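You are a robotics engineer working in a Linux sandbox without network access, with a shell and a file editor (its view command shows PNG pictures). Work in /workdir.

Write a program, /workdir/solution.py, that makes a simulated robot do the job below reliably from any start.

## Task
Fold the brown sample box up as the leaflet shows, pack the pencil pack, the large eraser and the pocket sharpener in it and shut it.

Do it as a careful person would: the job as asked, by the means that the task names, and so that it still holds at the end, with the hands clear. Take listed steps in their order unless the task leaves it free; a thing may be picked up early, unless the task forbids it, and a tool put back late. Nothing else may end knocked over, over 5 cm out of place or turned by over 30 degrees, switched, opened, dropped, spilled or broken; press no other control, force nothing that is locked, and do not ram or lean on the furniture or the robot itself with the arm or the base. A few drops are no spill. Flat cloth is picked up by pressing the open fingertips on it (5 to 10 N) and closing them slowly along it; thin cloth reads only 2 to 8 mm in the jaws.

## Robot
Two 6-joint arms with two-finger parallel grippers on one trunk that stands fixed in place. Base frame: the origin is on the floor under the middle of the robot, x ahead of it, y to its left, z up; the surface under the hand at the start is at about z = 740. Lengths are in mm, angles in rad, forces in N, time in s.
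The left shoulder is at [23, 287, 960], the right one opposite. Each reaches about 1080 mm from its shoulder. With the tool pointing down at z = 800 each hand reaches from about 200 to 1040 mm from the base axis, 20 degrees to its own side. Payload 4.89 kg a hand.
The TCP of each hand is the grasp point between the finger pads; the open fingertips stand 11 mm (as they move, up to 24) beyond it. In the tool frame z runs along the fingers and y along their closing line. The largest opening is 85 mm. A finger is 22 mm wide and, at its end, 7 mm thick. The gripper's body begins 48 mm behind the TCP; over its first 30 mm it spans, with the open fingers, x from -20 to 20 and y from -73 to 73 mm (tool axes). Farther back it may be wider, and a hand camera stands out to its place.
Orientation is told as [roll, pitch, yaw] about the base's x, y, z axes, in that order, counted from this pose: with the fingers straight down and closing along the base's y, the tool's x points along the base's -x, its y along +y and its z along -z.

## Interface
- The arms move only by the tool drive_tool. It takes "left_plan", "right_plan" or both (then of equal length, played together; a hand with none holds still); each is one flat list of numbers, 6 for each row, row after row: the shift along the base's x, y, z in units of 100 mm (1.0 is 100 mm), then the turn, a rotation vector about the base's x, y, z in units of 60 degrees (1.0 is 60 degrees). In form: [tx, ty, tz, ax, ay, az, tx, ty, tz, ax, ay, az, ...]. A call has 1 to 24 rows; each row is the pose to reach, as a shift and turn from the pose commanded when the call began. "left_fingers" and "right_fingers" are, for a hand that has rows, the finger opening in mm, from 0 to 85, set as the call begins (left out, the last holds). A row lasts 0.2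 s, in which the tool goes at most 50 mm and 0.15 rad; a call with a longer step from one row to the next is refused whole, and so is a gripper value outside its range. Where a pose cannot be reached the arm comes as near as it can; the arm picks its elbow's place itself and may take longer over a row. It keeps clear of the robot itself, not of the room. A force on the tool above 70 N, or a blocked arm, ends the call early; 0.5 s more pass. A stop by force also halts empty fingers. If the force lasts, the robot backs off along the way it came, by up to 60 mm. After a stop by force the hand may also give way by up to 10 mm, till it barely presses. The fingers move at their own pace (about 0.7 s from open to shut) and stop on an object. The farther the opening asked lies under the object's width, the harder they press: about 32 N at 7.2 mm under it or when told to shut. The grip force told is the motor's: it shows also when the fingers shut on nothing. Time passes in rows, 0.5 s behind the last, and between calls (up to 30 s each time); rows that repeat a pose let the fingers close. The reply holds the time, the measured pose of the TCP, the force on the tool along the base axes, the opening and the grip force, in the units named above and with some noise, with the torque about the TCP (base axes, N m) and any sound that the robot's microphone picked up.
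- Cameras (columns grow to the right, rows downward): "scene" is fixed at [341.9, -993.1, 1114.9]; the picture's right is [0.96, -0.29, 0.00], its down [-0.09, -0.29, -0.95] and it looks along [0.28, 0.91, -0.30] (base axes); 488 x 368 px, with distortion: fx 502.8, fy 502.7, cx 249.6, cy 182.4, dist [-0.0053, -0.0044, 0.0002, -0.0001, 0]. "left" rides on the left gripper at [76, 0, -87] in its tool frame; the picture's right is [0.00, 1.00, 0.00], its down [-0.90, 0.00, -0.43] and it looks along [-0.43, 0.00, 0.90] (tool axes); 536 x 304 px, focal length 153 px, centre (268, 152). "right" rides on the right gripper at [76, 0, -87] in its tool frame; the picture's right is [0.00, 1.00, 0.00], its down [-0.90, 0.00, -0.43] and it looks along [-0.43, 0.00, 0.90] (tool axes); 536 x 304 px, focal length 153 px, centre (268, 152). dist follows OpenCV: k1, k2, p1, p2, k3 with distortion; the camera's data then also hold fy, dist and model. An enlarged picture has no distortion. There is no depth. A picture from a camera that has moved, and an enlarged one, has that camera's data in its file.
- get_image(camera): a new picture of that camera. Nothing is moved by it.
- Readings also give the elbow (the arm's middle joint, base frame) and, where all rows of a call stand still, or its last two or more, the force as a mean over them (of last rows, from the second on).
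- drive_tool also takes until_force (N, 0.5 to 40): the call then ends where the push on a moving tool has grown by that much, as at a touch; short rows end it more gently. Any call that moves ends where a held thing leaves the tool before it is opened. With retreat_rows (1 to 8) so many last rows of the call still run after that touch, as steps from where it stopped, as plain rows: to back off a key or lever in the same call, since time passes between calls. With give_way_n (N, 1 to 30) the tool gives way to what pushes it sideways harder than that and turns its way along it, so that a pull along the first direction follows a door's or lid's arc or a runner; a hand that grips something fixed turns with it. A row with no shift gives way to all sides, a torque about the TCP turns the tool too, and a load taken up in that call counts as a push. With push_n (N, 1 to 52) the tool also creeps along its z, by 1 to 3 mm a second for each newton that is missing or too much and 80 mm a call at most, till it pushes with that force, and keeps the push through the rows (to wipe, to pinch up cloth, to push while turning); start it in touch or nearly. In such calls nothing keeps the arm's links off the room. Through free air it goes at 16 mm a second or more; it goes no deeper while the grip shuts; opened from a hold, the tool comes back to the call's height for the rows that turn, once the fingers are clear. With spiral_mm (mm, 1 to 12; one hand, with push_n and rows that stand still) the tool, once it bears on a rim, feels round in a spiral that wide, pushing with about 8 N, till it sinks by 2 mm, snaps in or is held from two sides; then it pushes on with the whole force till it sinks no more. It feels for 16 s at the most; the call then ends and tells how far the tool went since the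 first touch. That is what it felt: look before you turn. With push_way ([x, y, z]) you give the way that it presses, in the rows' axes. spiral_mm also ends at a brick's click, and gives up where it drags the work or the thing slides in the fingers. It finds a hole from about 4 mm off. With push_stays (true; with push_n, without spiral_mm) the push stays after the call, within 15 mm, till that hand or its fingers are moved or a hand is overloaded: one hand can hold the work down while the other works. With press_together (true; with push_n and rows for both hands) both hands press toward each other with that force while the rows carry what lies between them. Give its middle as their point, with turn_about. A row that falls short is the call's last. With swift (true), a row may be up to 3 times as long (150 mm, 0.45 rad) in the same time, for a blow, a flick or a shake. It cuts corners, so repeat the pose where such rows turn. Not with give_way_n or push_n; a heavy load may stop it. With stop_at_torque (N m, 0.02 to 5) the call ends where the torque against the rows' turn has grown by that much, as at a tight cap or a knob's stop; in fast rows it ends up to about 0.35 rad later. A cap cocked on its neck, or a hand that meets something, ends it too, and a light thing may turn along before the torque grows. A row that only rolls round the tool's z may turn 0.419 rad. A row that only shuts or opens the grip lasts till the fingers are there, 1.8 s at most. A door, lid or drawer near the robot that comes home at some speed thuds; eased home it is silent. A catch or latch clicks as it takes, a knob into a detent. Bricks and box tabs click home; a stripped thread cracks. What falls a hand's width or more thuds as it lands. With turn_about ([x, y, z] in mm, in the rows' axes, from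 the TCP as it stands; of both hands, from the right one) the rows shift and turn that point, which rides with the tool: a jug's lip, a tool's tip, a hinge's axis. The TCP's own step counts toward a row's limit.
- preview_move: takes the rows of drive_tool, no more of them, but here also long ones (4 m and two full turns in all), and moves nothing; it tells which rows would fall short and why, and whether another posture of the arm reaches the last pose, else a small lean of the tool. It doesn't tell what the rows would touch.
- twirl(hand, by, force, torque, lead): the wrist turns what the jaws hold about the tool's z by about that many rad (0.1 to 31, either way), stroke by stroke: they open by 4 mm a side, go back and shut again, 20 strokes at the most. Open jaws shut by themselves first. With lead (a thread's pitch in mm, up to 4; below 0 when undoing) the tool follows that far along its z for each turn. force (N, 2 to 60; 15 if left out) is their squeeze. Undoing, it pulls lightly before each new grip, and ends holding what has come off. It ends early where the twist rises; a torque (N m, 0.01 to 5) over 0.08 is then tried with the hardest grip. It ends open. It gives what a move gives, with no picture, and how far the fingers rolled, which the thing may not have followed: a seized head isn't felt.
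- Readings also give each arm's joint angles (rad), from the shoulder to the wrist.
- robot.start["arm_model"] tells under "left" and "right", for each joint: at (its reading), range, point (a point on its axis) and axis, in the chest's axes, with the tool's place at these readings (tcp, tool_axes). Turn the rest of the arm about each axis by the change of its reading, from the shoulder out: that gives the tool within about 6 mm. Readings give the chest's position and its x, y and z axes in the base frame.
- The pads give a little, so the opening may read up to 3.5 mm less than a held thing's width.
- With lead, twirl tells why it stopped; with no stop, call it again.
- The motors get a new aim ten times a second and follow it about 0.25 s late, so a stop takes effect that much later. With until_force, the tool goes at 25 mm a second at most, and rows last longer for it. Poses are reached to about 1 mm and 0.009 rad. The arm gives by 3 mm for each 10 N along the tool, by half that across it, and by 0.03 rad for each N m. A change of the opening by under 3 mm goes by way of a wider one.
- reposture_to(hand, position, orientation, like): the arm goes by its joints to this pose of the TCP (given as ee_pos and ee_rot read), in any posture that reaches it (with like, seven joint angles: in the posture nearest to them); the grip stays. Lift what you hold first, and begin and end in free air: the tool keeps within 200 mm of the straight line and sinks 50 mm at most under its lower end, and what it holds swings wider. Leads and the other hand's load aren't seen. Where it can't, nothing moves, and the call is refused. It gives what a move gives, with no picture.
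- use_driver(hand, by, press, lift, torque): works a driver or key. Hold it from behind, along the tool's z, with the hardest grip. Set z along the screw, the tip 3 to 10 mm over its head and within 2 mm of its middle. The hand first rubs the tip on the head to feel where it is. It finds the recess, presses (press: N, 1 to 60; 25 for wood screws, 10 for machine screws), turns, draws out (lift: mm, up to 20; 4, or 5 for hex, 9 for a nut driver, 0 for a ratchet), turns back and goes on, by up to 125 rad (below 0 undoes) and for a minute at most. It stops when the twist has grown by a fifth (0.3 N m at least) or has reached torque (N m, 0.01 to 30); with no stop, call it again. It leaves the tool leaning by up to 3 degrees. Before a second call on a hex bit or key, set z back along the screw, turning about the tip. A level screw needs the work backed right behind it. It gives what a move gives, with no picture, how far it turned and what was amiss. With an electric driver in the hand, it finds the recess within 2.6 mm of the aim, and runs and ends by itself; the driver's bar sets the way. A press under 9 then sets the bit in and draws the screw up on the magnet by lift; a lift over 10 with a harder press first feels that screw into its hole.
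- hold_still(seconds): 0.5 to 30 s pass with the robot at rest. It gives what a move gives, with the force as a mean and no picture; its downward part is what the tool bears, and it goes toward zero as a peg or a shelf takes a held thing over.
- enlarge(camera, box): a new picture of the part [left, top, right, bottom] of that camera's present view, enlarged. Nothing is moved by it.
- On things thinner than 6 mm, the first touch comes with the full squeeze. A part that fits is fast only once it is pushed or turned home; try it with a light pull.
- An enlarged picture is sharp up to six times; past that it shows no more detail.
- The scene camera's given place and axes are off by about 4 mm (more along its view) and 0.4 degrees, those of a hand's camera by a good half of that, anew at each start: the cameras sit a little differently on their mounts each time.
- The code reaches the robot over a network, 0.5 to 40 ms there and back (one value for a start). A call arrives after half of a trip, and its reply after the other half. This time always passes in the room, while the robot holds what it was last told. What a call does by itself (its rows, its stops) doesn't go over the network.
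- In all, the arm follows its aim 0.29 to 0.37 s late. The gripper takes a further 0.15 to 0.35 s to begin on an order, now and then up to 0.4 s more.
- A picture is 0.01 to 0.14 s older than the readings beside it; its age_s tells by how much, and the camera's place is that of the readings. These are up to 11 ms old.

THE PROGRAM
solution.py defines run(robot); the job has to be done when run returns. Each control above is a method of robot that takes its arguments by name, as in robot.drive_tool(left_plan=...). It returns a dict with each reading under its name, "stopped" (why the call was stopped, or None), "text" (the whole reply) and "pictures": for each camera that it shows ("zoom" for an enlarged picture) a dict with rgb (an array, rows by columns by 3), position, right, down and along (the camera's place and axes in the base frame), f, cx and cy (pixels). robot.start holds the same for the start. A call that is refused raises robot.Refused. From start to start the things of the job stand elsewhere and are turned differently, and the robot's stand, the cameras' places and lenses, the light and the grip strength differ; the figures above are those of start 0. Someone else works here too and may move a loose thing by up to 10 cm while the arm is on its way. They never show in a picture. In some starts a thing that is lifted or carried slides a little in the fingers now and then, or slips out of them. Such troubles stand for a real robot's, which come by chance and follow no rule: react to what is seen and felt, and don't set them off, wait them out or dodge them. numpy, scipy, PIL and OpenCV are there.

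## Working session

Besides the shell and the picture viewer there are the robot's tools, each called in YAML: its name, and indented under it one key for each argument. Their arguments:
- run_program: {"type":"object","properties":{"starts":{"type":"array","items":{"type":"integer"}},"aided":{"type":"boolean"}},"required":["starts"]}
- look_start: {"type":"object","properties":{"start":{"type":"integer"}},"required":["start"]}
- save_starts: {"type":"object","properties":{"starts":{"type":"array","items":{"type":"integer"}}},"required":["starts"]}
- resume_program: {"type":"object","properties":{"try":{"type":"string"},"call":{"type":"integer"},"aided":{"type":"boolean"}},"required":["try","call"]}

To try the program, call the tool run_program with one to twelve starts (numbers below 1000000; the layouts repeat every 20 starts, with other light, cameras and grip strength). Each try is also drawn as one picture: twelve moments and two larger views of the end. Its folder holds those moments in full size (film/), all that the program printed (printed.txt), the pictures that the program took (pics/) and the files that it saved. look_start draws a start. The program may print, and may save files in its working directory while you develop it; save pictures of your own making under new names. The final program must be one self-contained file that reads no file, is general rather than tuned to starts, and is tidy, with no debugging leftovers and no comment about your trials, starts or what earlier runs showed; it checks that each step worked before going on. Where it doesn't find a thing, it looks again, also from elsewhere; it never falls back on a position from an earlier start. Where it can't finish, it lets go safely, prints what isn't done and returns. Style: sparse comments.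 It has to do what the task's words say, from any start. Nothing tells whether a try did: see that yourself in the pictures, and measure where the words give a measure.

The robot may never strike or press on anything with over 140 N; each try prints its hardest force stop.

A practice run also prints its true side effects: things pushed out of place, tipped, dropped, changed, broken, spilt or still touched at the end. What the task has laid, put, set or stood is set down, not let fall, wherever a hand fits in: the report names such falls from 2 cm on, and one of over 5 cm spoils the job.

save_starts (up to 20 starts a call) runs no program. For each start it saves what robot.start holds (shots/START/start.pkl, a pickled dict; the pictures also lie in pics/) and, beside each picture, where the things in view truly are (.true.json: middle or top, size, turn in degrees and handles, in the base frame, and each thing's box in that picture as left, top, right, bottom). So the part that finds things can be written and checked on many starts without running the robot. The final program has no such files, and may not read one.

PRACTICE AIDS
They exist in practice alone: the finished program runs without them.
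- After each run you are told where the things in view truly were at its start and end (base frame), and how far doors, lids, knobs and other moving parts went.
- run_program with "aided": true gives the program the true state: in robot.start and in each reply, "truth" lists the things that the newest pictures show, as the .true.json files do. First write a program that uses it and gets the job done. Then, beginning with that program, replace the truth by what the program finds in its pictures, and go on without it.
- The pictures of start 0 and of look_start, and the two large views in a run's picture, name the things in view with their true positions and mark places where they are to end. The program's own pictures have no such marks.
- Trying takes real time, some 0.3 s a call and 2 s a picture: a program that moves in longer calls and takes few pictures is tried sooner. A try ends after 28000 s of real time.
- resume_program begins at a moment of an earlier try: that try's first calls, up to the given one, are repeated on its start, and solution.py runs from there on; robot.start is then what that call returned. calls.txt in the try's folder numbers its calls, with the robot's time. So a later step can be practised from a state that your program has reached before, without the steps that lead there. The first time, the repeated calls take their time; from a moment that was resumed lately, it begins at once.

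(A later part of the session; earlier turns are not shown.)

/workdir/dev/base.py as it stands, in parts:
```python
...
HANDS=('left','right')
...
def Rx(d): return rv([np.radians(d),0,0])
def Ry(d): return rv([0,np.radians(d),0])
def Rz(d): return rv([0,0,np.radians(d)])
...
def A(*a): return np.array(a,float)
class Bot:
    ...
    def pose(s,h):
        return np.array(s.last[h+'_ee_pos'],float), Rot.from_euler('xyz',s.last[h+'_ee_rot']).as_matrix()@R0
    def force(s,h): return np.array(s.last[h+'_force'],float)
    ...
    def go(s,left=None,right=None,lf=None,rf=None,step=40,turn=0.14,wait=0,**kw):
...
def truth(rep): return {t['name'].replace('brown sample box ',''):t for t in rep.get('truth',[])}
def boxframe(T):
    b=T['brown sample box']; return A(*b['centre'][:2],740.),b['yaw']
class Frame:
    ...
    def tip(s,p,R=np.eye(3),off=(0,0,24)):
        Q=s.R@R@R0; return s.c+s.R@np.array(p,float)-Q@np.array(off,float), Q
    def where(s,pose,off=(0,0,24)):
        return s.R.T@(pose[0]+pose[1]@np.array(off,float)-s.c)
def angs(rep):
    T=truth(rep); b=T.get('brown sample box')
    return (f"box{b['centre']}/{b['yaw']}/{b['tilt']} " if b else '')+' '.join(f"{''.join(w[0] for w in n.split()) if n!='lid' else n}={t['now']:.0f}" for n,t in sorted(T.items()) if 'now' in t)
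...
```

run_program:
  starts: [5]
  aided: true

```text
start 5: the program ran to its end; ended at 47 s after 25 calls; force stops 0; side effects: sample box is still touched; picture: runs/004_start5/film.png
truly, at the start (base frame, mm): brown sample box middle [582.0, -106.0, 741.0], turned -2.0 degrees; pencil pack middle [663.0, -465.0, 748.0], turned 130.0 degrees; brown sample box inside top [582.0, -104.0, 743.0], turned -2.0 degrees; large eraser middle [676.0, 293.0, 748.0], turned -175.0 degrees; pocket sharpener middle [885.0, 298.0, 749.0], turned 27.0 degrees; brown sample box lid flap middle [592.0, 196.0, 741.0], turned to 0.0 degrees (shut 90.0, open 0.0); brown sample box lid middle [588.0, 100.0, 741.0], turned to 0.0 degrees (shut 90.0, open 0.0); brown sample box right lid wing middle [716.0, 99.0, 741.0], turned to 0.0 degrees (shut 90.0, open 0.0); brown sample box back wall middle [585.0, 0.0, 741.0], turned to -0.0 degrees (shut 90.0, open 0.0); brown sample box left lid wing middle [461.0, 108.0, 741.0], turned to 0.0 degrees (shut 90.0, open 0.0); brown sample box inner wall middle [576.0, -266.0, 741.0], turned to -0.0 degrees (shut 90.0, open 0.0); brown sample box right back ear middle [723.0, -5.0, 741.0], turned to 0.0 degrees (shut 90.0, open 0.0); brown sample box right front ear middle [716.0, -218.0, 741.0], turned to -0.0 degrees (shut 90.0, open 0.0); brown sample box wall top middle [577.0, -239.0, 741.0], turned to -0.0 degrees (shut 90.0, open 0.0); brown sample box front wall middle [578.0, -211.0, 741.0], turned to -0.0 degrees (shut 90.0, open 0.0); brown sample box right side middle [720.0, -110.0, 741.0], turned to 0.0 degrees (shut 90.0, open 0.0)
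truly, at the end (base frame, mm): brown sample box middle [583.0, -109.0, 741.0], turned -2.0 degrees; pencil pack middle [663.0, -465.0, 748.0], turned 130.0 degrees; brown sample box inside top [583.0, -107.0, 743.0], turned -2.0 degrees; large eraser middle [676.0, 293.0, 748.0], turned -175.0 degrees; pocket sharpener middle [885.0, 298.0, 749.0], turned 27.0 degrees; brown sample box right side middle [721.0, -113.0, 742.0], turned to 0.3 degrees (shut 90.0, open 0.0); brown sample box back wall middle [587.0, -3.0, 741.0], turned to 0.1 degrees (shut 90.0, open 0.0); brown sample box right front ear middle [717.0, -221.0, 742.0], turned to -0.0 degrees (shut 90.0, open 0.0); brown sample box right back ear middle [724.0, -8.0, 742.0], turned to 0.1 degrees (shut 90.0, open 0.0); brown sample box front wall middle [579.0, -214.0, 742.0], turned to 0.0 degrees (shut 90.0, open 0.0); brown sample box lid middle [590.0, 98.0, 742.0], turned to -0.1 degrees (shut 90.0, open 0.0); brown sample box left side middle [445.0, -104.0, 742.0], turned to 0.1 degrees (shut 90.0, open 0.0); brown sample box left back ear middle [449.0, 1.0, 742.0], turned to 0.1 degrees (shut 90.0, open 0.0); brown sample box wall top middle [578.0, -242.0, 742.0], turned to 0.0 degrees (shut 90.0, open 0.0); brown sample box right lid wing middle [718.0, 96.0, 742.0], turned to 0.0 degrees (shut 90.0, open 0.0); brown sample box inner wall middle [577.0, -268.0, 742.0], turned to 0.0 degrees (shut 90.0, open 0.0)
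truly, parts that move: brown sample box lid flap turns from 90 (shut) to 0 (open) degrees: 0 at the start, 0 to 0 on the way, 0 at the end; brown sample box lid turns from 90 (shut) to 0 (open) degrees: 0 at the start, -0.1 to 0 on the way, -0.1 at the end; brown sample box right lid wing turns from 90 (shut) to 0 (open) degrees: 0 at the start, 0 to 0 on the way, 0 at the end; brown sample box back wall turns from 90 (shut) to 0 (open) degrees: -0 at the start, -0 to 0.1 on the way, 0.1 at the end; brown sample box left lid wing turns from 90 (shut) to 0 (open) degrees: 0 at the start, 0 to 0 on the way, 0 at the end; brown sample box inner wall turns from 90 (shut) to 0 (open) degrees: -0 at the start, -0 to -0 on the way, 0 at the end; brown sample box right back ear turns from 90 (shut) to 0 (open) degrees: 0 at the start, 0 to 0.1 on the way, 0.1 at the end; brown sample box right front ear turns from 90 (shut) to 0 (open) degrees: -0 at the start, -0 to -0 on the way, -0 at the end
t17.4  l[20.7, 35.2, 3.0]F[-1.4, 3.8, 19.5] r[156.0, -29.9, 33.1]F[-0.5, -0.1, -0.6] box[583.0, -108.0, 741.0]/-2.0/0 bw=0 fw=0 iw=0 lbe=0 ls=0 lid=-0 rbe=0 rfe=-0 rlw=0 rs=0 wt=0
x145       #12 t18.6  l[20.7, 35.2, 3.0]F[-0.6, 4.9, 20.5] r[144.2, -29.5, 29.3]F[-0.3, -0.7, 0.2] box[583.0, -108.0, 741.0]/-2.0/0 bw=0 fw=0 iw=0 lbe=0 ls=0 lid=-0 rbe=0 rfe=-0 rlw=0 rs=0 wt=0
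x135       #13 t19.6  l[20.7, 35.2, 3.0]F[-1.1, 4.0, 19.8] r[135.3, -30.0, 29.9]F[-0.0, 0.7, 0.4] box[583.0, -108.0, 741.0]/-2.0/0 bw=0 fw=0 iw=0 lbe=0 ls=0 lid=-0 rbe=0 rfe=-0 rlw=0 rs=0 wt=0
x125       #14 t20.6  l[20.7, 35.2, 3.0]F[-2.3, 4.8, 19.0] r[125.1, -29.6, 29.8]F[0.6, -0.1, -0.7] box[583.0, -108.0, 741.0]/-2.0/0 bw=0 fw=0 iw=0 lbe=0 ls=0 lid=-0 rbe=0 rfe=-0 rlw=0 rs=0 wt=0
x150       #15 t22.4  l[20.7, 35.2, 3.0]F[-1.2, 4.8, 19.3] r[149.5, -30.9, 28.5]F[-0.3, -0.1, -0.1] box[583.0, -108.0, 741.0]/-2.0/0 bw=0 fw=0 iw=0 lbe=0 ls=0 lid=-0 rbe=0 rfe=-0 rlw=0 rs=0 wt=0
x125       #16 t24.2  l[20.7, 35.1, 3.0]F[-1.8, 2.9, 19.4] r[124.9, -30.2, 29.5]F[-0.6, -0.1, 0.5] box[583.0, -108.0, 741.0]/-2.0/0 bw=0 fw=0 iw=0 lbe=0 ls=0 lid=-0 rbe=0 rfe=-0 rlw=0 rs=0 wt=0
x115       #17 t25.6  l[20.8, 35.0, 3.0]F[0.2, 4.4, 19.5] r[114.9, -29.9, 28.8]F[0.2, -0.2, 0.0] box[583.0, -108.0, 741.0]/-2.0/0 bw=0 fw=0 iw=0 lbe=0 ls=0 lid=-0 rbe=0 rfe=-0 rlw=0 rs=0 wt=0
x150       #18 t27.6  l[20.8, 35.0, 3.0]F[-0.5, 4.0, 19.0] r[151.3, -30.6, 29.9]F[-0.2, -0.5, -0.1] box[583.0, -108.0, 741.0]/-2.0/0 bw=0 fw=0 iw=0 lbe=0 ls=0 lid=-0 rbe=0 rfe=-0 rlw=0 rs=0 wt=0
x105       #19 t29.9  l[20.8, 35.0, 3.0]F[-1.0, 4.3, 19.5] r[104.5, -30.3, 29.7]F[-0.1, 0.2, 0.3] box[583.0, -108.0, 741.0]/-2.0/0 bw=0 fw=0 iw=0 lbe=0 ls=0 lid=-0 rbe=0 rfe=-0 rlw=0 rs=0 wt=0
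x150       #20 t32.1  l[20.8, 34.9, 3.0]F[-1.1, 3.4, 19.4] r[148.9, -29.7, 30.4]F[-0.3, -1.1, 0.0] box[583.0, -108.0, 741.0]/-2.0/0 bw=0 fw=0 iw=0 lbe=0 ls=0 lid=-0 rbe=0 rfe=-0 rlw=0 rs=0 wt=0
x95        #21 t34.5  l[20.8, 34.9, 3.0]F[-0.1, 3.3, 19.1] r[95.2, -30.8, 29.1]F[0.6, -0.7, 0.3] box[583.0, -108.0, 741.0]/-2.0/0 bw=0 fw=0 iw=0 lbe=0 ls=0 lid=-0 rbe=0 rfe=-0 rlw=0 rs=0 wt=0
x150       #22 t36.9  l[20.8, 34.9, 3.0]F[-0.5, 3.1, 20.0] r[150.8, -30.2, 29.2]F[0.7, 0.0, 0.3] box[583.0, -108.0, 741.0]/-2.0/0 bw=0 fw=0 iw=0 lbe=0 ls=0 lid=-0 rbe=0 rfe=-0 rlw=0 rs=0 wt=0
wait       #22 t47.4  l[20.8, 35.0, 3.0]F[-1.7, 2.5, 18.5] r[150.8, -30.2, 29.2]F[1.1, 0.8, 0.3] box[583.0, -109.0, 741.0]/-2.0/0 bw=0 fw=0 iw=0 lbe=0 ls=0 lid=-0 rbe=0 rfe=-0 rlw=0 rs=0 wt=0
```

```bash
cd /workdir && head -c 3300 runs/004_start5/printed.txt | cut -c1-170
```

```text
           #1 t2.6  l[19.7, 40.4, 39.4]F[0.8, -0.6, 0.1] r[175.9, -30.9, 27.8]F[1.0, 0.3, -0.2] box[582.0, -106.0, 741.0]/-2.0/0 bw=-0 fw=-0 lbe=0 ls=0 lid=0 rbe=0 rfe=-0
           #2 t3.4  l[18.6, 39.5, 7.3]F[-0.2, -1.3, 0.0] r[175.2, -31.0, 4.5]F[0.2, 0.7, -0.1] box[582.0, -106.0, 741.0]/-2.0/0 bw=-0 fw=-0 lbe=0 ls=0 lid=0 rbe=0 rfe=-0 
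table      #3 t5.5 stopped in row 8 (right hand): the force on the tool changed l[18.9, 39.6, 7.6]F[-0.2, 0.2, 0.6] r[177.8, -29.7, -0.1]F[0.3, -0.5, 0.3] box[582.0, -106
862, 0.0, 1.337, 2.201, 1.569, 0.234]
right_elbow: [375.2, -350.5, 1237.6]
right joints allow a turn about the tool's z of: [2.793, -3.142]
chest position: [-0.1, 0.0, 960.1]
chest axes: [[1.0, 0.0, 0.0], [0.0, 1.0, 0.0], [0.0, 0.0, 1.0]]
stopped in row 8 (right hand): the force on the tool changed by as much as was asked; the commanded pose now lies on the row's line, as far along as the tool got
hold       #4 t8.0  l[20.7, 35.5, 3.0]F[-1.0, 4.0, 19.3] r[177.6, -29.6, 0.3]F[-0.3, -0.2, 1.0] box[583.0, -108.0, 741.0]/-2.0/0 bw=0 fw=0 lbe=0 ls=0 lid=-0 rbe=0 rfe=-0 
t_grip_force: 19.4
right_joint angles: [0.199, 0.862, 0.0, 1.337, 2.201, 1.569, 0.234]
right_elbow: [375.8, -345.8, 1238.5]
left joints allow a turn about the tool's z of: [3.491, -2.618]
chest position: [-0.5, 0.1, 960.1]
chest axes: [[1.0, 0.0, 0.0004], [0.0, 1.0, -0.0001], [-0.0004, 0.0001, 1.0]]
           #5 t9.0  l[20.7, 35.5, 3.0]F[-1.8, 4.6, 19.1] r[179.5, -29.6, 0.6]F[0.2, 0.6, 0.7] box[583.0, -108.0, 741.0]/-2.0/0 bw=0 fw=0 lbe=0 ls=0 lid=-0 rbe=0 rfe=-0 rl
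edge       #6 t11.3 stopped in row 9 (right hand): the force on the tool changed l[20.7, 35.4, 3.0]F[-0.8, 4.9, 20.3] r[173.9, -30.0, 1.5]F[2.3, -0.7, 0.4] box[583.0, -10
arc10      #7 t12.5  l[20.7, 35.3, 3.0]F[-1.4, 4.7, 19.5] r[173.5, -30.2, 6.2]F[4.5, -0.3, -1.8] box[583.0, -108.0, 741.0]/-2.0/0 bw=0 fw=0 lbe=0 ls=0 lid=-0 rbe=0 rfe=-0
arc20      #8 t13.8  l[20.6, 35.3, 3.0]F[-1.3, 4.0, 19.6] r[169.6, -28.9, 15.4]F[0.3, 0.6, 0.0] box[583.0, -108.0, 741.0]/-2.0/0 bw=0 fw=0 lbe=0 ls=0 lid=-0 rbe=0 rfe=-0 
arc30      #9 t15.0  l[20.7, 35.2, 3.0]F[-0.4, 4.4, 18.9] r[166.8, -29.7, 22.0]F[0.4, -0.3, -0.5] box[583.0, -108.0, 741.0]/-2.0/0 bw=0 fw=0 lbe=0 ls=0 lid=-0 rbe=0 rfe=-
arc40      #10 t16.2  l[20.7, 35.2, 3.0]F[-0.4, 4.1, 20.3] r[162.4, -29.5, 28.3]F[0.4, 0.5, 0.4] box[583.0, -108.0, 741.0]/-2.0/0 bw=0 fw=0 iw=0 lbe=0 ls=0 lid=-0 rbe=0 r
arc50      #11 t17.4  l[20.7, 35.2, 3.0]F[-1.4, 3.8, 19.5] r[156.0, -29.9, 33.1]F[-0.5, -0.1, -0.6] box[583.0, -108.0, 741.0]/-2.0/0 bw=0 fw=0 iw=0 lbe=0 ls=0 lid=-0 rbe=
x145       #12 t18.6  l[20.7, 35.2, 3.0]F[-0.6, 4.9, 20.5] r[144.2, -29.5, 29.3]F[-0.3, -0.7, 0.2] box[583.0, -108.0, 741.0]/-2.0/0 bw=0 fw=0 iw=0 lbe=0 ls=0 lid=-0 rbe=0
x135       #13 t19.6  l[20.7, 35.2, 3.0]F[-1.1, 4.0, 19.8] r[135.3, -30.0, 29.9]F[-0.0, 0.7, 0.4] box[583.0, -108.0, 741.0]/-2.0/0 bw=0 fw=0 iw=0 lbe=0 ls=0 lid=-0 rbe=0 
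x125       #14 t20.6  l[2
```

```bash
cd /workdir && python3 - <<'E'
s=open('dev/base.py').read()
i=s.index('def angs')
s=s[:i]+'''LOG=open('log.txt','w')
def log(*a): print(*a,file=LOG,flush=True)
def short(n): return ''.join(w[0] for w in n.split()) if n!='lid' else n
def angs(rep,only=None):
    T=truth(rep); b=T.get('brown sample box')
    return (f"B{b['centre'][0]:.0f},{b['centre'][1]:.0f},{b['centre'][2]:.0f}/{b['yaw']:.0f}/{b['tilt']} " if b else '')+' '.join(f"{short(n)}={t['now']:.0f}" for n,t in sorted(T.items()) if 'now' in t and (abs(t['now'])>0.6 or (only and short(n) in only)))
def fm(v,d=1): return ','.join(f'{x:.{d}f}' for x in v)
def tell(B,F,tag='',hands=HANDS,only=None):
    L=B.last
    log(tag.ljust(7),f"#{B.n}",'STOP' if L.get('stopped') else '',*[f"{h[0]}({fm(F.where(B.pose(h)))})F({fm(F.R.T@B.force(h))})" for h in hands],angs(L,only),*[l for l in L['text'].split('\\n') if 'sound' in l or 'hear' in l or 'click' in l])
'''
open('dev/base.py','w').write(s)
E
cat > dev/e2.py <<'E'
def run(robot):
    B=Bot(robot); T=truth(robot.start); c,yaw=boxframe(T); F=Frame(c,yaw)
    RL=Rx(-20); H=['right']
    B.go(left=F.tip((20,40,40),RL),right=F.tip((177,-30,30)),lf=0,rf=0)
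    B.go(left=F.tip((20,40,8),RL),right=F.tip((177,-30,5)))
    B.go(left=F.tip((20,40,8),RL),push_n=25,push_way=[0,0,-1],push_stays=True,wait=2); tell(B,F,'hold')
    B.go(right=F.tip((177,-30,0.3)),wait=1); tell(B,F)
    robot.enlarge(camera='scene', box=[210,150,290,210])
    way=list(F.R@A(-1,0,0))
    B.go(right=B.cmd['right'],push_n=8,push_way=way,wait=1); tell(B,F,'edge',only=['rs'])
    for k in range(4):
        p,R=B.cmd['right']
        B.go(right=(p+A(0,0,5),R),step=1.5,push_n=8,push_way=way); tell(B,F,f'up{k}',H,['rs'])
        if F.where(B.pose('right'))[0]<160: break
    robot.enlarge(camera='scene', box=[210,150,290,210])
    for x in (160,150,145,135,125):
        B.go(right=F.tip((x,-30,25)),step=5); tell(B,F,f'x{x}',H,['rs'])
    for x in (160,125,115,160,108,160,100,160):
        B.go(right=F.tip((x,-30,25)),step=10,wait=3); tell(B,F,f'x{x}',H,['rs'])
    B.last=robot.hold_still(seconds=10); tell(B,F,'wait',H,['rs'])
    robot.enlarge(camera='scene', box=[160,130,340,265])
E
cat dev/base.py dev/e2.py > solution.py; cat > dev/L <<'E'
#!/bin/bash
d=$(ls -d /workdir/runs/* | tail -1); f=$(find $d -name log.txt); cat $f | cut -c1-${1:-200}
E
chmod +x dev/L
```

```text
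(no output)
```

run_program:
  starts: [5]
  aided: true

```text
start 5: the program ran to its end; ended at 45 s after 26 calls; force stops 0; side effects: sample box is still touched; picture: runs/005_start5/film.png
truly, at the start (base frame, mm): brown sample box middle [582.0, -106.0, 741.0], turned -2.0 degrees; pencil pack middle [663.0, -465.0, 748.0], turned 130.0 degrees; brown sample box inside top [582.0, -104.0, 743.0], turned -2.0 degrees; large eraser middle [676.0, 293.0, 748.0], turned -175.0 degrees; pocket sharpener middle [885.0, 298.0, 749.0], turned 27.0 degrees; brown sample box lid flap middle [592.0, 196.0, 741.0], turned to 0.0 degrees (shut 90.0, open 0.0); brown sample box lid middle [588.0, 100.0, 741.0], turned to 0.0 degrees (shut 90.0, open 0.0); brown sample box right lid wing middle [716.0, 99.0, 741.0], turned to 0.0 degrees (shut 90.0, open 0.0); brown sample box back wall middle [585.0, 0.0, 741.0], turned to -0.0 degrees (shut 90.0, open 0.0); brown sample box left lid wing middle [461.0, 108.0, 741.0], turned to 0.0 degrees (shut 90.0, open 0.0); brown sample box inner wall middle [576.0, -266.0, 741.0], turned to -0.0 degrees (shut 90.0, open 0.0); brown sample box right back ear middle [723.0, -5.0, 741.0], turned to 0.0 degrees (shut 90.0, open 0.0); brown sample box right front ear middle [716.0, -218.0, 741.0], turned to -0.0 degrees (shut 90.0, open 0.0); brown sample box wall top middle [577.0, -239.0, 741.0], turned to -0.0 degrees (shut 90.0, open 0.0); brown sample box front wall middle [578.0, -211.0, 741.0], turned to -0.0 degrees (shut 90.0, open 0.0); brown sample box right side middle [720.0, -110.0, 741.0], turned to 0.0 degrees (shut 90.0, open 0.0)
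truly, at the end (base frame, mm): brown sample box middle [582.0, -106.0, 741.0], turned -2.0 degrees; pencil pack middle [663.0, -465.0, 748.0], turned 130.0 degrees; brown sample box inside top [582.0, -104.0, 743.0], turned -2.0 degrees; large eraser middle [676.0, 293.0, 748.0], turned -175.0 degrees; pocket sharpener middle [885.0, 298.0, 749.0], turned 27.0 degrees; brown sample box right side middle [720.0, -111.0, 742.0], turned to 0.1 degrees (shut 90.0, open 0.0); brown sample box back wall middle [586.0, 0.0, 741.0], turned to 0.1 degrees (shut 90.0, open 0.0); brown sample box right front ear middle [716.0, -218.0, 742.0], turned to -0.0 degrees (shut 90.0, open 0.0); brown sample box right back ear middle [724.0, -6.0, 742.0], turned to 0.1 degrees (shut 90.0, open 0.0); brown sample box front wall middle [578.0, -212.0, 741.0], turned to -0.0 degrees (shut 90.0, open 0.0); brown sample box lid middle [589.0, 100.0, 742.0], turned to -0.1 degrees (shut 90.0, open 0.0); brown sample box left side middle [444.0, -101.0, 742.0], turned to 0.1 degrees (shut 90.0, open 0.0); brown sample box left back ear middle [448.0, 4.0, 742.0], turned to 0.1 degrees (shut 90.0, open 0.0); brown sample box wall top middle [578.0, -239.0, 742.0], turned to -0.0 degrees (shut 90.0, open 0.0); brown sample box right lid wing middle [717.0, 99.0, 742.0], turned to 0.0 degrees (shut 90.0, open 0.0); brown sample box inner wall middle [577.0, -266.0, 742.0], turned to -0.0 degrees (shut 90.0, open 0.0)
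truly, parts that move: brown sample box lid flap turns from 90 (shut) to 0 (open) degrees: 0 at the start, 0 to 0 on the way, 0 at the end; brown sample box lid turns from 90 (shut) to 0 (open) degrees: 0 at the start, -0.1 to 0 on the way, -0.1 at the end; brown sample box right lid wing turns from 90 (shut) to 0 (open) degrees: 0 at the start, 0 to 0 on the way, 0 at the end; brown sample box back wall turns from 90 (shut) to 0 (open) degrees: -0 at the start, -0 to 0.1 on the way, 0.1 at the end; brown sample box left lid wing turns from 90 (shut) to 0 (open) degrees: 0 at the start, 0 to 0 on the way, 0 at the end; brown sample box inner wall turns from 90 (shut) to 0 (open) degrees: -0 at the start, -0 to -0 on the way, -0 at the end; brown sample box right back ear turns from 90 (shut) to 0 (open) degrees: 0 at the start, 0 to 0.1 on the way, 0.1 at the end; brown sample box right front ear turns from 90 (shut) to 0 (open) degrees: -0 at the start, -0 to -0 on the way, -0 at the end
```

```bash
cd /workdir && dev/L
```

```text
hold    #3  l(19.2,39.3,3.1)F(-6.2,2.8,22.0) r(177.2,-30.9,4.7)F(0.5,0.0,-0.5) B582,-106,741/-2/0 
        #4  l(19.3,39.2,3.0)F(-7.3,3.9,25.4) r(176.7,-29.8,0.4)F(-0.5,1.2,-0.4) B582,-106,741/-2/0 
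edge    #5  l(19.3,39.2,3.0)F(-7.7,3.8,25.5) r(173.0,-30.4,0.2)F(-0.2,0.7,0.0) B582,-106,741/-2/0 rs=0
up0     #6  r(172.5,-30.7,5.4)F(6.9,0.2,-2.2) B582,-106,741/-2/0 rs=6
up1     #7  r(171.5,-30.8,9.8)F(6.9,-0.2,-2.4) B582,-106,741/-2/0 rs=11
up2     #8  r(168.7,-29.8,15.2)F(-0.5,-0.0,0.0) B582,-106,741/-2/0 rs=0
up3     #9  r(160.0,-29.7,20.6)F(0.9,0.9,-0.9) B582,-106,741/-2/0 rs=0
x160    #10  r(160.1,-30.7,24.9)F(0.1,0.2,-0.4) B582,-106,741/-2/0 rs=0
x150    #11  r(150.8,-30.3,24.5)F(1.2,-0.2,-0.1) B582,-106,741/-2/0 rs=0
x145    #12  r(145.0,-30.5,23.9)F(0.4,0.5,0.5) B582,-106,741/-2/0 rs=0
x135    #13  r(134.6,-30.5,24.9)F(-0.4,-0.6,-0.8) B582,-106,741/-2/0 rs=0
x125    #14  r(125.3,-30.6,24.5)F(-0.1,-0.8,-0.1) B582,-106,741/-2/0 rs=0
x160    #15  r(159.5,-31.3,24.4)F(-0.1,0.3,0.4) B582,-106,741/-2/0 rs=0
x125    #16  r(124.9,-29.3,24.4)F(0.0,0.0,-0.5) B582,-106,741/-2/0 rs=0
x115    #17  r(114.5,-31.2,25.0)F(-0.5,0.1,-0.3) B582,-106,741/-2/0 rs=0
x160    #18  r(160.3,-30.8,24.6)F(-0.8,-0.0,0.3) B582,-106,741/-2/0 rs=0
x108    #19  r(107.7,-31.5,24.9)F(0.8,-0.7,-0.4) B582,-106,741/-2/0 rs=0
x160    #20  r(158.3,-31.0,23.6)F(-0.4,0.9,-0.1) B582,-106,741/-2/0 rs=0
x100    #21  r(99.6,-29.9,24.3)F(-0.0,0.8,-0.3) B582,-106,741/-2/0 rs=0
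x160    #22  r(160.1,-31.1,24.7)F(-0.9,-0.3,0.3) B582,-106,741/-2/0 rs=0
wait    #22  r(160.1,-31.1,24.7)F(0.1,0.3,-0.8) B582,-106,741/-2/0 rs=0
```

```bash
cd /workdir && cat > dev/e3.py <<'E'
def run(robot):
    B=Bot(robot); T=truth(robot.start); c,yaw=boxframe(T); F=Frame(c,yaw)
    RL=Rx(-20); H=['right']
    B.go(left=F.tip((0,50,40),RL),right=F.tip((177,-30,30)),lf=0,rf=0)
    B.go(left=F.tip((0,50,8),RL))
    B.go(left=F.tip((0,50,8),RL),push_n=35,push_way=[0,0,-1],push_stays=True,wait=2); tell(B,F,'hold')
    robot.enlarge(camera='scene', box=[210,150,290,210])
    way=list(F.R@A(-1,0,0))
    for name,R,off,f,N in (('side',np.eye(3),(11,0,24),0,16),('outer',Rz(90),(0,7.5,24),0,16),('inner',Ry(3)@Rz(90),(0,-42.5,11),85,16)):
        B.go(right=F.tip((166,-40,60),R,off),rf=f,wait=3)
        B.go(right=F.tip((166,-40,3),R,off))
        B.go(right=F.tip((166,-40,-3),R,off),until_force=3,step=1); log(name,F.where(B.pose('right'),off),B.force('right'))
        B.go(right=B.cmd['right'],push_n=N,push_way=way,wait=1); log(F.where(B.pose('right'),off),B.force('right'))
        for k in range(4):
            p,Q=B.cmd['right']
            B.go(right=(p+A(0,0,3.5),Q),step=1.8,push_n=N,push_way=way); log(fm(F.where(B.pose('right'),off)),fm(B.force('right')),[t['now'] for n,t in truth(B.last).items() if n=='right side'])
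            if F.where(B.pose('right'),off)[0]<155: break
        B.go(right=F.tip((170,-40,12),R,off),wait=2); tell(B,F,'rel',H,['rs'])
E
cat dev/base.py dev/e3.py > solution.py
```

```text
(no output)
```

run_program:
  starts: [5]
  aided: true

```text
start 5: the program ran to its end; ended at 39 s after 31 calls; force stops 0; side effects: sample box is still touched; picture: runs/006_start5/film.png
truly, at the start (base frame, mm): brown sample box middle [582.0, -106.0, 741.0], turned -2.0 degrees; pencil pack middle [663.0, -465.0, 748.0], turned 130.0 degrees; brown sample box inside top [582.0, -104.0, 743.0], turned -2.0 degrees; large eraser middle [676.0, 293.0, 748.0], turned -175.0 degrees; pocket sharpener middle [885.0, 298.0, 749.0], turned 27.0 degrees; brown sample box lid flap middle [592.0, 196.0, 741.0], turned to 0.0 degrees (shut 90.0, open 0.0); brown sample box lid middle [588.0, 100.0, 741.0], turned to 0.0 degrees (shut 90.0, open 0.0); brown sample box right lid wing middle [716.0, 99.0, 741.0], turned to 0.0 degrees (shut 90.0, open 0.0); brown sample box back wall middle [585.0, 0.0, 741.0], turned to -0.0 degrees (shut 90.0, open 0.0); brown sample box left lid wing middle [461.0, 108.0, 741.0], turned to 0.0 degrees (shut 90.0, open 0.0); brown sample box inner wall middle [576.0, -266.0, 741.0], turned to -0.0 degrees (shut 90.0, open 0.0); brown sample box right back ear middle [723.0, -5.0, 741.0], turned to 0.0 degrees (shut 90.0, open 0.0); brown sample box right front ear middle [716.0, -218.0, 741.0], turned to -0.0 degrees (shut 90.0, open 0.0); brown sample box wall top middle [577.0, -239.0, 741.0], turned to -0.0 degrees (shut 90.0, open 0.0); brown sample box front wall middle [578.0, -211.0, 741.0], turned to -0.0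 degrees (shut 90.0, open 0.0); brown sample box right side middle [720.0, -110.0, 741.0], turned to 0.0 degrees (shut 90.0, open 0.0)
truly, at the end (base frame, mm): brown sample box middle [581.0, -107.0, 741.0], turned -3.0 degrees; pencil pack middle [663.0, -465.0, 748.0], turned 130.0 degrees; brown sample box inside top [581.0, -105.0, 743.0], turned -3.0 degrees; large eraser middle [676.0, 293.0, 748.0], turned -175.0 degrees; pocket sharpener middle [885.0, 298.0, 749.0], turned 27.0 degrees; brown sample box right side middle [719.0, -114.0, 744.0], turned to 5.8 degrees (shut 90.0, open 0.0); brown sample box back wall middle [586.0, -1.0, 741.0], turned to 0.2 degrees (shut 90.0, open 0.0); brown sample box right front ear middle [713.0, -221.0, 744.0], turned to -0.0 degrees (shut 90.0, open 0.0); brown sample box right back ear middle [724.0, -8.0, 744.0], turned to 0.1 degrees (shut 90.0, open 0.0); brown sample box front wall middle [576.0, -213.0, 742.0], turned to -0.0 degrees (shut 90.0, open 0.0); brown sample box left back ear middle [448.0, 5.0, 742.0], turned to 0.1 degrees (shut 90.0, open 0.0); brown sample box left side middle [443.0, -100.0, 742.0], turned to 0.2 degrees (shut 90.0, open 0.0); brown sample box lid middle [591.0, 99.0, 742.0], turned to -0.1 degrees (shut 90.0, open 0.0); brown sample box wall top middle [574.0, -240.0, 742.0], turned to -0.0 degrees (shut 90.0, open 0.0); brown sample box inner wall middle [573.0, -267.0, 742.0], turned to -0.0 degrees (shut 90.0, open 0.0); brown sample box left lid wing middle [463.0, 108.0, 742.0], turned to -0.0 degrees (shut 90.0, open 0.0)
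truly, parts that move: brown sample box lid flap turns from 90 (shut) to 0 (open) degrees: 0 at the start, 0 to 0 on the way, 0 at the end; brown sample box lid turns from 90 (shut) to 0 (open) degrees: 0 at the start, -0.1 to 0 on the way, -0.1 at the end; brown sample box right lid wing turns from 90 (shut) to 0 (open) degrees: 0 at the start, 0 to 0 on the way, 0 at the end; brown sample box back wall turns from 90 (shut) to 0 (open) degrees: -0 at the start, -0 to 0.2 on the way, 0.2 at the end; brown sample box left lid wing turns from 90 (shut) to 0 (open) degrees: 0 at the start, 0 to 0 on the way, -0 at the end; brown sample box inner wall turns from 90 (shut) to 0 (open) degrees: -0 at the start, -0 to -0 on the way, -0 at the end; brown sample box right back ear turns from 90 (shut) to 0 (open) degrees: 0 at the start, 0 to 0.1 on the way, 0.1 at the end; brown sample box right front ear turns from 90 (shut) to 0 (open) degrees: -0 at the start, -0 to -0 on the way, -0 at the end
```

```bash
cd /workdir && dev/L
```

```text
hold    #3  l(-1.0,49.0,2.9)F(-7.6,3.5,28.1) r(177.1,-31.0,29.3)F(0.3,-0.5,0.2) B582,-106,741/-2/0 
side [ 1.66057337e+02 -4.00165686e+01 -7.79040148e-02] [ 0.6 -0.2  1.3]
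[161.55242168 -40.36539424   0.84840499] [12.4 -0.7 -0.5]
161.0,-40.8,4.1 12.7,-1.9,-0.5 [5.2]
160.5,-41.1,8.0 15.8,-2.6,-1.0 [9.9]
159.8,-41.4,10.6 14.6,-2.8,-1.2 [13.1]
158.8,-41.3,14.0 12.2,-2.2,-2.6 [17.5]
rel     #12  r(176.7,-38.9,11.3)F(-0.6,-0.8,-0.5) B581,-106,741/-2/0 rs=2
outer [ 1.62591383e+02 -3.86299257e+01 -1.37512524e-02] [-0.7  0.4  0.9]
[158.95439869 -38.75639226   1.87718025] [14.7  0.3  0.2]
158.2,-39.3,5.1 14.9,0.8,-0.6 [8.5]
157.5,-39.5,8.1 13.9,-0.3,-0.2 [12.4]
156.3,-39.7,10.9 13.9,-1.5,-1.2 [16.1]
155.4,-39.5,14.9 12.8,-2.4,-0.6 [20.6]
rel     #21  r(173.3,-39.8,10.9)F(0.6,0.4,0.7) B581,-107,741/-2/0 rs=4
inner [162.1274302  -38.91610724   0.36267417] [-0.5 -0.6  0.7]
[159.5111481  -39.27103806   2.60589088] [17.9 -0.2  0.7]
158.8,-39.5,6.2 12.9,0.3,0.2 [11.2]
158.0,-39.7,8.9 14.8,0.1,0.6 [15.0]
157.2,-40.2,12.0 13.9,-2.4,-1.1 [18.5]
156.2,-39.7,15.1 12.4,-1.8,-0.3 [22.6]
rel     #30  r(122.0,-39.7,0.6)F(-0.4,0.1,-0.6) B581,-107,741/-3/0 rs=6
```

```bash
cd /workdir && cat > dev/e4.py <<'E'
def now(B,n): return [t['now'] for k,t in truth(B.last).items() if short(k)==n]
def run(robot):
    B=Bot(robot); T=truth(robot.start); c,yaw=boxframe(T); F=Frame(c,yaw)
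    RL=Rx(-25); H=['right']
    B.go(left=F.tip((0,10,40),RL),right=F.tip((177,-10,30)),lf=0,rf=0)
    B.go(left=F.tip((0,10,8),RL))
    B.go(left=F.tip((0,10,8),RL),push_n=35,push_way=[0,0,-1],push_stays=True,wait=2); tell(B,F,'hold')
    robot.enlarge(camera='scene', box=[210,150,290,210])
    way=list(F.R@A(-1,0,0)); R=np.eye(3); off=(11,0,24)
    B.go(right=F.tip((165,-10,3),R,off))
    B.go(right=F.tip((165,-10,-3),R,off),until_force=3,step=1)
    B.go(right=B.cmd['right'],push_n=16,push_way=way,wait=1); tell(B,F,'edge')
    p,Q=B.cmd['right']; r=47.3
    B.go(right=[(p+F.R@A(r*(np.cos(t)-1),0,r*np.sin(t)),Q) for t in np.radians(np.arange(5,46,5))]); tell(B,F,'arc',H,['rs'])
    B.cmd['right']=(B.pose('right')[0]-B.force('right')*0.15,Q)
    B.go(right=F.tip((165,-10,32),R,off),wait=1); tell(B,F,'rel',H,['rs'])
    B.go(right=F.tip((165,-10,10),R,off))
    for x,z in ((135,18),(150,18),(116,30),(140,30),(106,30),(130,30),(101,30),(130,30),(97,28),(130,28)):
        B.go(right=F.tip((x,-10,z),R,off),step=8,wait=3); tell(B,F,f'x{x}',H,['rs'])
    for s in (2,10,30):
        B.last=robot.hold_still(seconds=s); log(now(B,'rs'))
    robot.enlarge(camera='scene', box=[160,130,340,265])
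    robot.get_image(camera='right'); robot.get_image(camera='left')
E
cat dev/base.py dev/e4.py > solution.py
```

```text
(no output)
```

run_program:
  starts: [5]
  aided: true

```text
start 5: the program ran to its end; ended at 77 s after 26 calls; force stops 0; side effects: sample box is still touched; sample box right side is still touched; picture: runs/007_start5/film.png
truly, at the start (base frame, mm): brown sample box middle [582.0, -106.0, 741.0], turned -2.0 degrees; pencil pack middle [663.0, -465.0, 748.0], turned 130.0 degrees; brown sample box inside top [582.0, -104.0, 743.0], turned -2.0 degrees; large eraser middle [676.0, 293.0, 748.0], turned -175.0 degrees; pocket sharpener middle [885.0, 298.0, 749.0], turned 27.0 degrees; brown sample box lid flap middle [592.0, 196.0, 741.0], turned to 0.0 degrees (shut 90.0, open 0.0); brown sample box lid middle [588.0, 100.0, 741.0], turned to 0.0 degrees (shut 90.0, open 0.0); brown sample box right lid wing middle [716.0, 99.0, 741.0], turned to 0.0 degrees (shut 90.0, open 0.0); brown sample box back wall middle [585.0, 0.0, 741.0], turned to -0.0 degrees (shut 90.0, open 0.0); brown sample box left lid wing middle [461.0, 108.0, 741.0], turned to 0.0 degrees (shut 90.0, open 0.0); brown sample box inner wall middle [576.0, -266.0, 741.0], turned to -0.0 degrees (shut 90.0, open 0.0); brown sample box right back ear middle [723.0, -5.0, 741.0], turned to 0.0 degrees (shut 90.0, open 0.0); brown sample box right front ear middle [716.0, -218.0, 741.0], turned to -0.0 degrees (shut 90.0, open 0.0); brown sample box wall top middle [577.0, -239.0, 741.0], turned to -0.0 degrees (shut 90.0, open 0.0); brown sample box front wall middle [578.0, -211.0, 741.0], turned to -0.0 degrees (shut 90.0, open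 0.0); brown sample box right side middle [720.0, -110.0, 741.0], turned to 0.0 degrees (shut 90.0, open 0.0)
truly, at the end (base frame, mm): brown sample box middle [583.0, -107.0, 741.0], turned -2.0 degrees; pencil pack middle [663.0, -465.0, 748.0], turned 130.0 degrees; brown sample box inside top [583.0, -105.0, 743.0], turned -2.0 degrees; large eraser middle [676.0, 293.0, 748.0], turned -175.0 degrees; pocket sharpener middle [885.0, 298.0, 749.0], turned 27.0 degrees; brown sample box right side middle [703.0, -111.0, 765.0], turned to 73.6 degrees (shut 90.0, open 0.0); brown sample box back wall middle [586.0, -1.0, 741.0], turned to 0.1 degrees (shut 90.0, open 0.0); brown sample box right front ear middle [700.0, -218.0, 765.0], turned to -0.0 degrees (shut 90.0, open 0.0); brown sample box right back ear middle [707.0, -6.0, 764.0], turned to 0.1 degrees (shut 90.0, open 0.0); brown sample box front wall middle [579.0, -212.0, 741.0], turned to -0.0 degrees (shut 90.0, open 0.0); brown sample box left side middle [444.0, -102.0, 742.0], turned to 0.1 degrees (shut 90.0, open 0.0); brown sample box wall top middle [578.0, -240.0, 742.0], turned to -0.0 degrees (shut 90.0, open 0.0); brown sample box left back ear middle [448.0, 3.0, 742.0], turned to 0.1 degrees (shut 90.0, open 0.0); brown sample box inner wall middle [577.0, -267.0, 742.0], turned to -0.0 degrees (shut 90.0, open 0.0); brown sample box lid middle [590.0, 100.0, 742.0], turned to -0.1 degrees (shut 90.0, open 0.0); brown sample box left front ear middle [441.0, -209.0, 742.0], turned to -0.0 degrees (shut 90.0, open 0.0)
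truly, parts that move: brown sample box lid flap turns from 90 (shut) to 0 (open) degrees: 0 at the start, 0 to 0 on the way, 0 at the end; brown sample box lid turns from 90 (shut) to 0 (open) degrees: 0 at the start, -0.1 to 0 on the way, -0.1 at the end; brown sample box right lid wing turns from 90 (shut) to 0 (open) degrees: 0 at the start, 0 to 0 on the way, 0 at the end; brown sample box back wall turns from 90 (shut) to 0 (open) degrees: -0 at the start, -0 to 0.1 on the way, 0.1 at the end; brown sample box left lid wing turns from 90 (shut) to 0 (open) degrees: 0 at the start, 0 to 0 on the way, 0 at the end; brown sample box inner wall turns from 90 (shut) to 0 (open) degrees: -0 at the start, -0 to -0 on the way, -0 at the end; brown sample box right back ear turns from 90 (shut) to 0 (open) degrees: 0 at the start, 0 to 0.1 on the way, 0.1 at the end; brown sample box right front ear turns from 90 (shut) to 0 (open) degrees: -0 at the start, -0 to -0 on the way, -0 at the end
```

```bash
cd /workdir && dev/L; python3 dev/vw.py last 'pics/*' 3 1 -3:
```

```text
hold    #3  l(-0.7,9.1,3.2)F(-7.6,4.8,27.0) r(177.2,-11.3,29.7)F(-0.0,0.1,-0.5) B582,-106,741/-2/0 
edge    #6  l(-0.7,9.0,3.1)F(-7.8,4.5,34.0) r(172.6,-10.3,1.6)F(14.9,0.6,-0.3) B582,-106,741/-2/0 rs=2
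arc     #7  r(156.5,-10.5,36.6)F(9.5,0.2,2.8) B582,-106,741/-2/0 rs=50
rel     #8  r(174.4,-9.9,28.0)F(0.7,-0.1,-0.5) B582,-106,741/-2/0 rs=20
x135    #10  r(146.5,-9.6,16.5)F(6.3,0.7,4.0) B582,-106,741/-2/0 rs=64
x150    #11  r(160.3,-10.0,14.2)F(1.6,0.6,-1.3) B582,-106,741/-2/0 rs=44
x116    #12  r(126.8,-9.8,26.0)F(4.2,-0.4,-0.2) B582,-106,741/-2/0 rs=89
x140    #13  r(150.2,-9.1,25.5)F(1.6,0.3,-0.8) B582,-106,741/-2/0 rs=60
x106    #14  r(116.8,-9.7,26.0)F(6.6,1.4,-0.2) B582,-106,741/-2/0 rs=110
x130    #15  r(139.7,-10.3,26.7)F(0.5,-0.6,-0.5) B582,-106,741/-2/0 rs=73
x101    #16  r(111.9,-10.6,27.5)F(3.9,0.1,0.7) B582,-106,741/-2/0 rs=119
x130    #17  r(138.9,-10.6,26.2)F(0.3,0.0,-1.2) B582,-106,741/-2/0 rs=74
x97     #18  r(107.7,-9.5,24.8)F(4.8,-0.9,1.5) B582,-106,741/-2/0 rs=129
x130    #19  r(140.2,-9.6,24.5)F(0.2,-1.0,-0.6) B582,-106,741/-2/0 rs=73
[73.1]
[73.2]
[73.6]
/workdir/runs/007_start5 3
```

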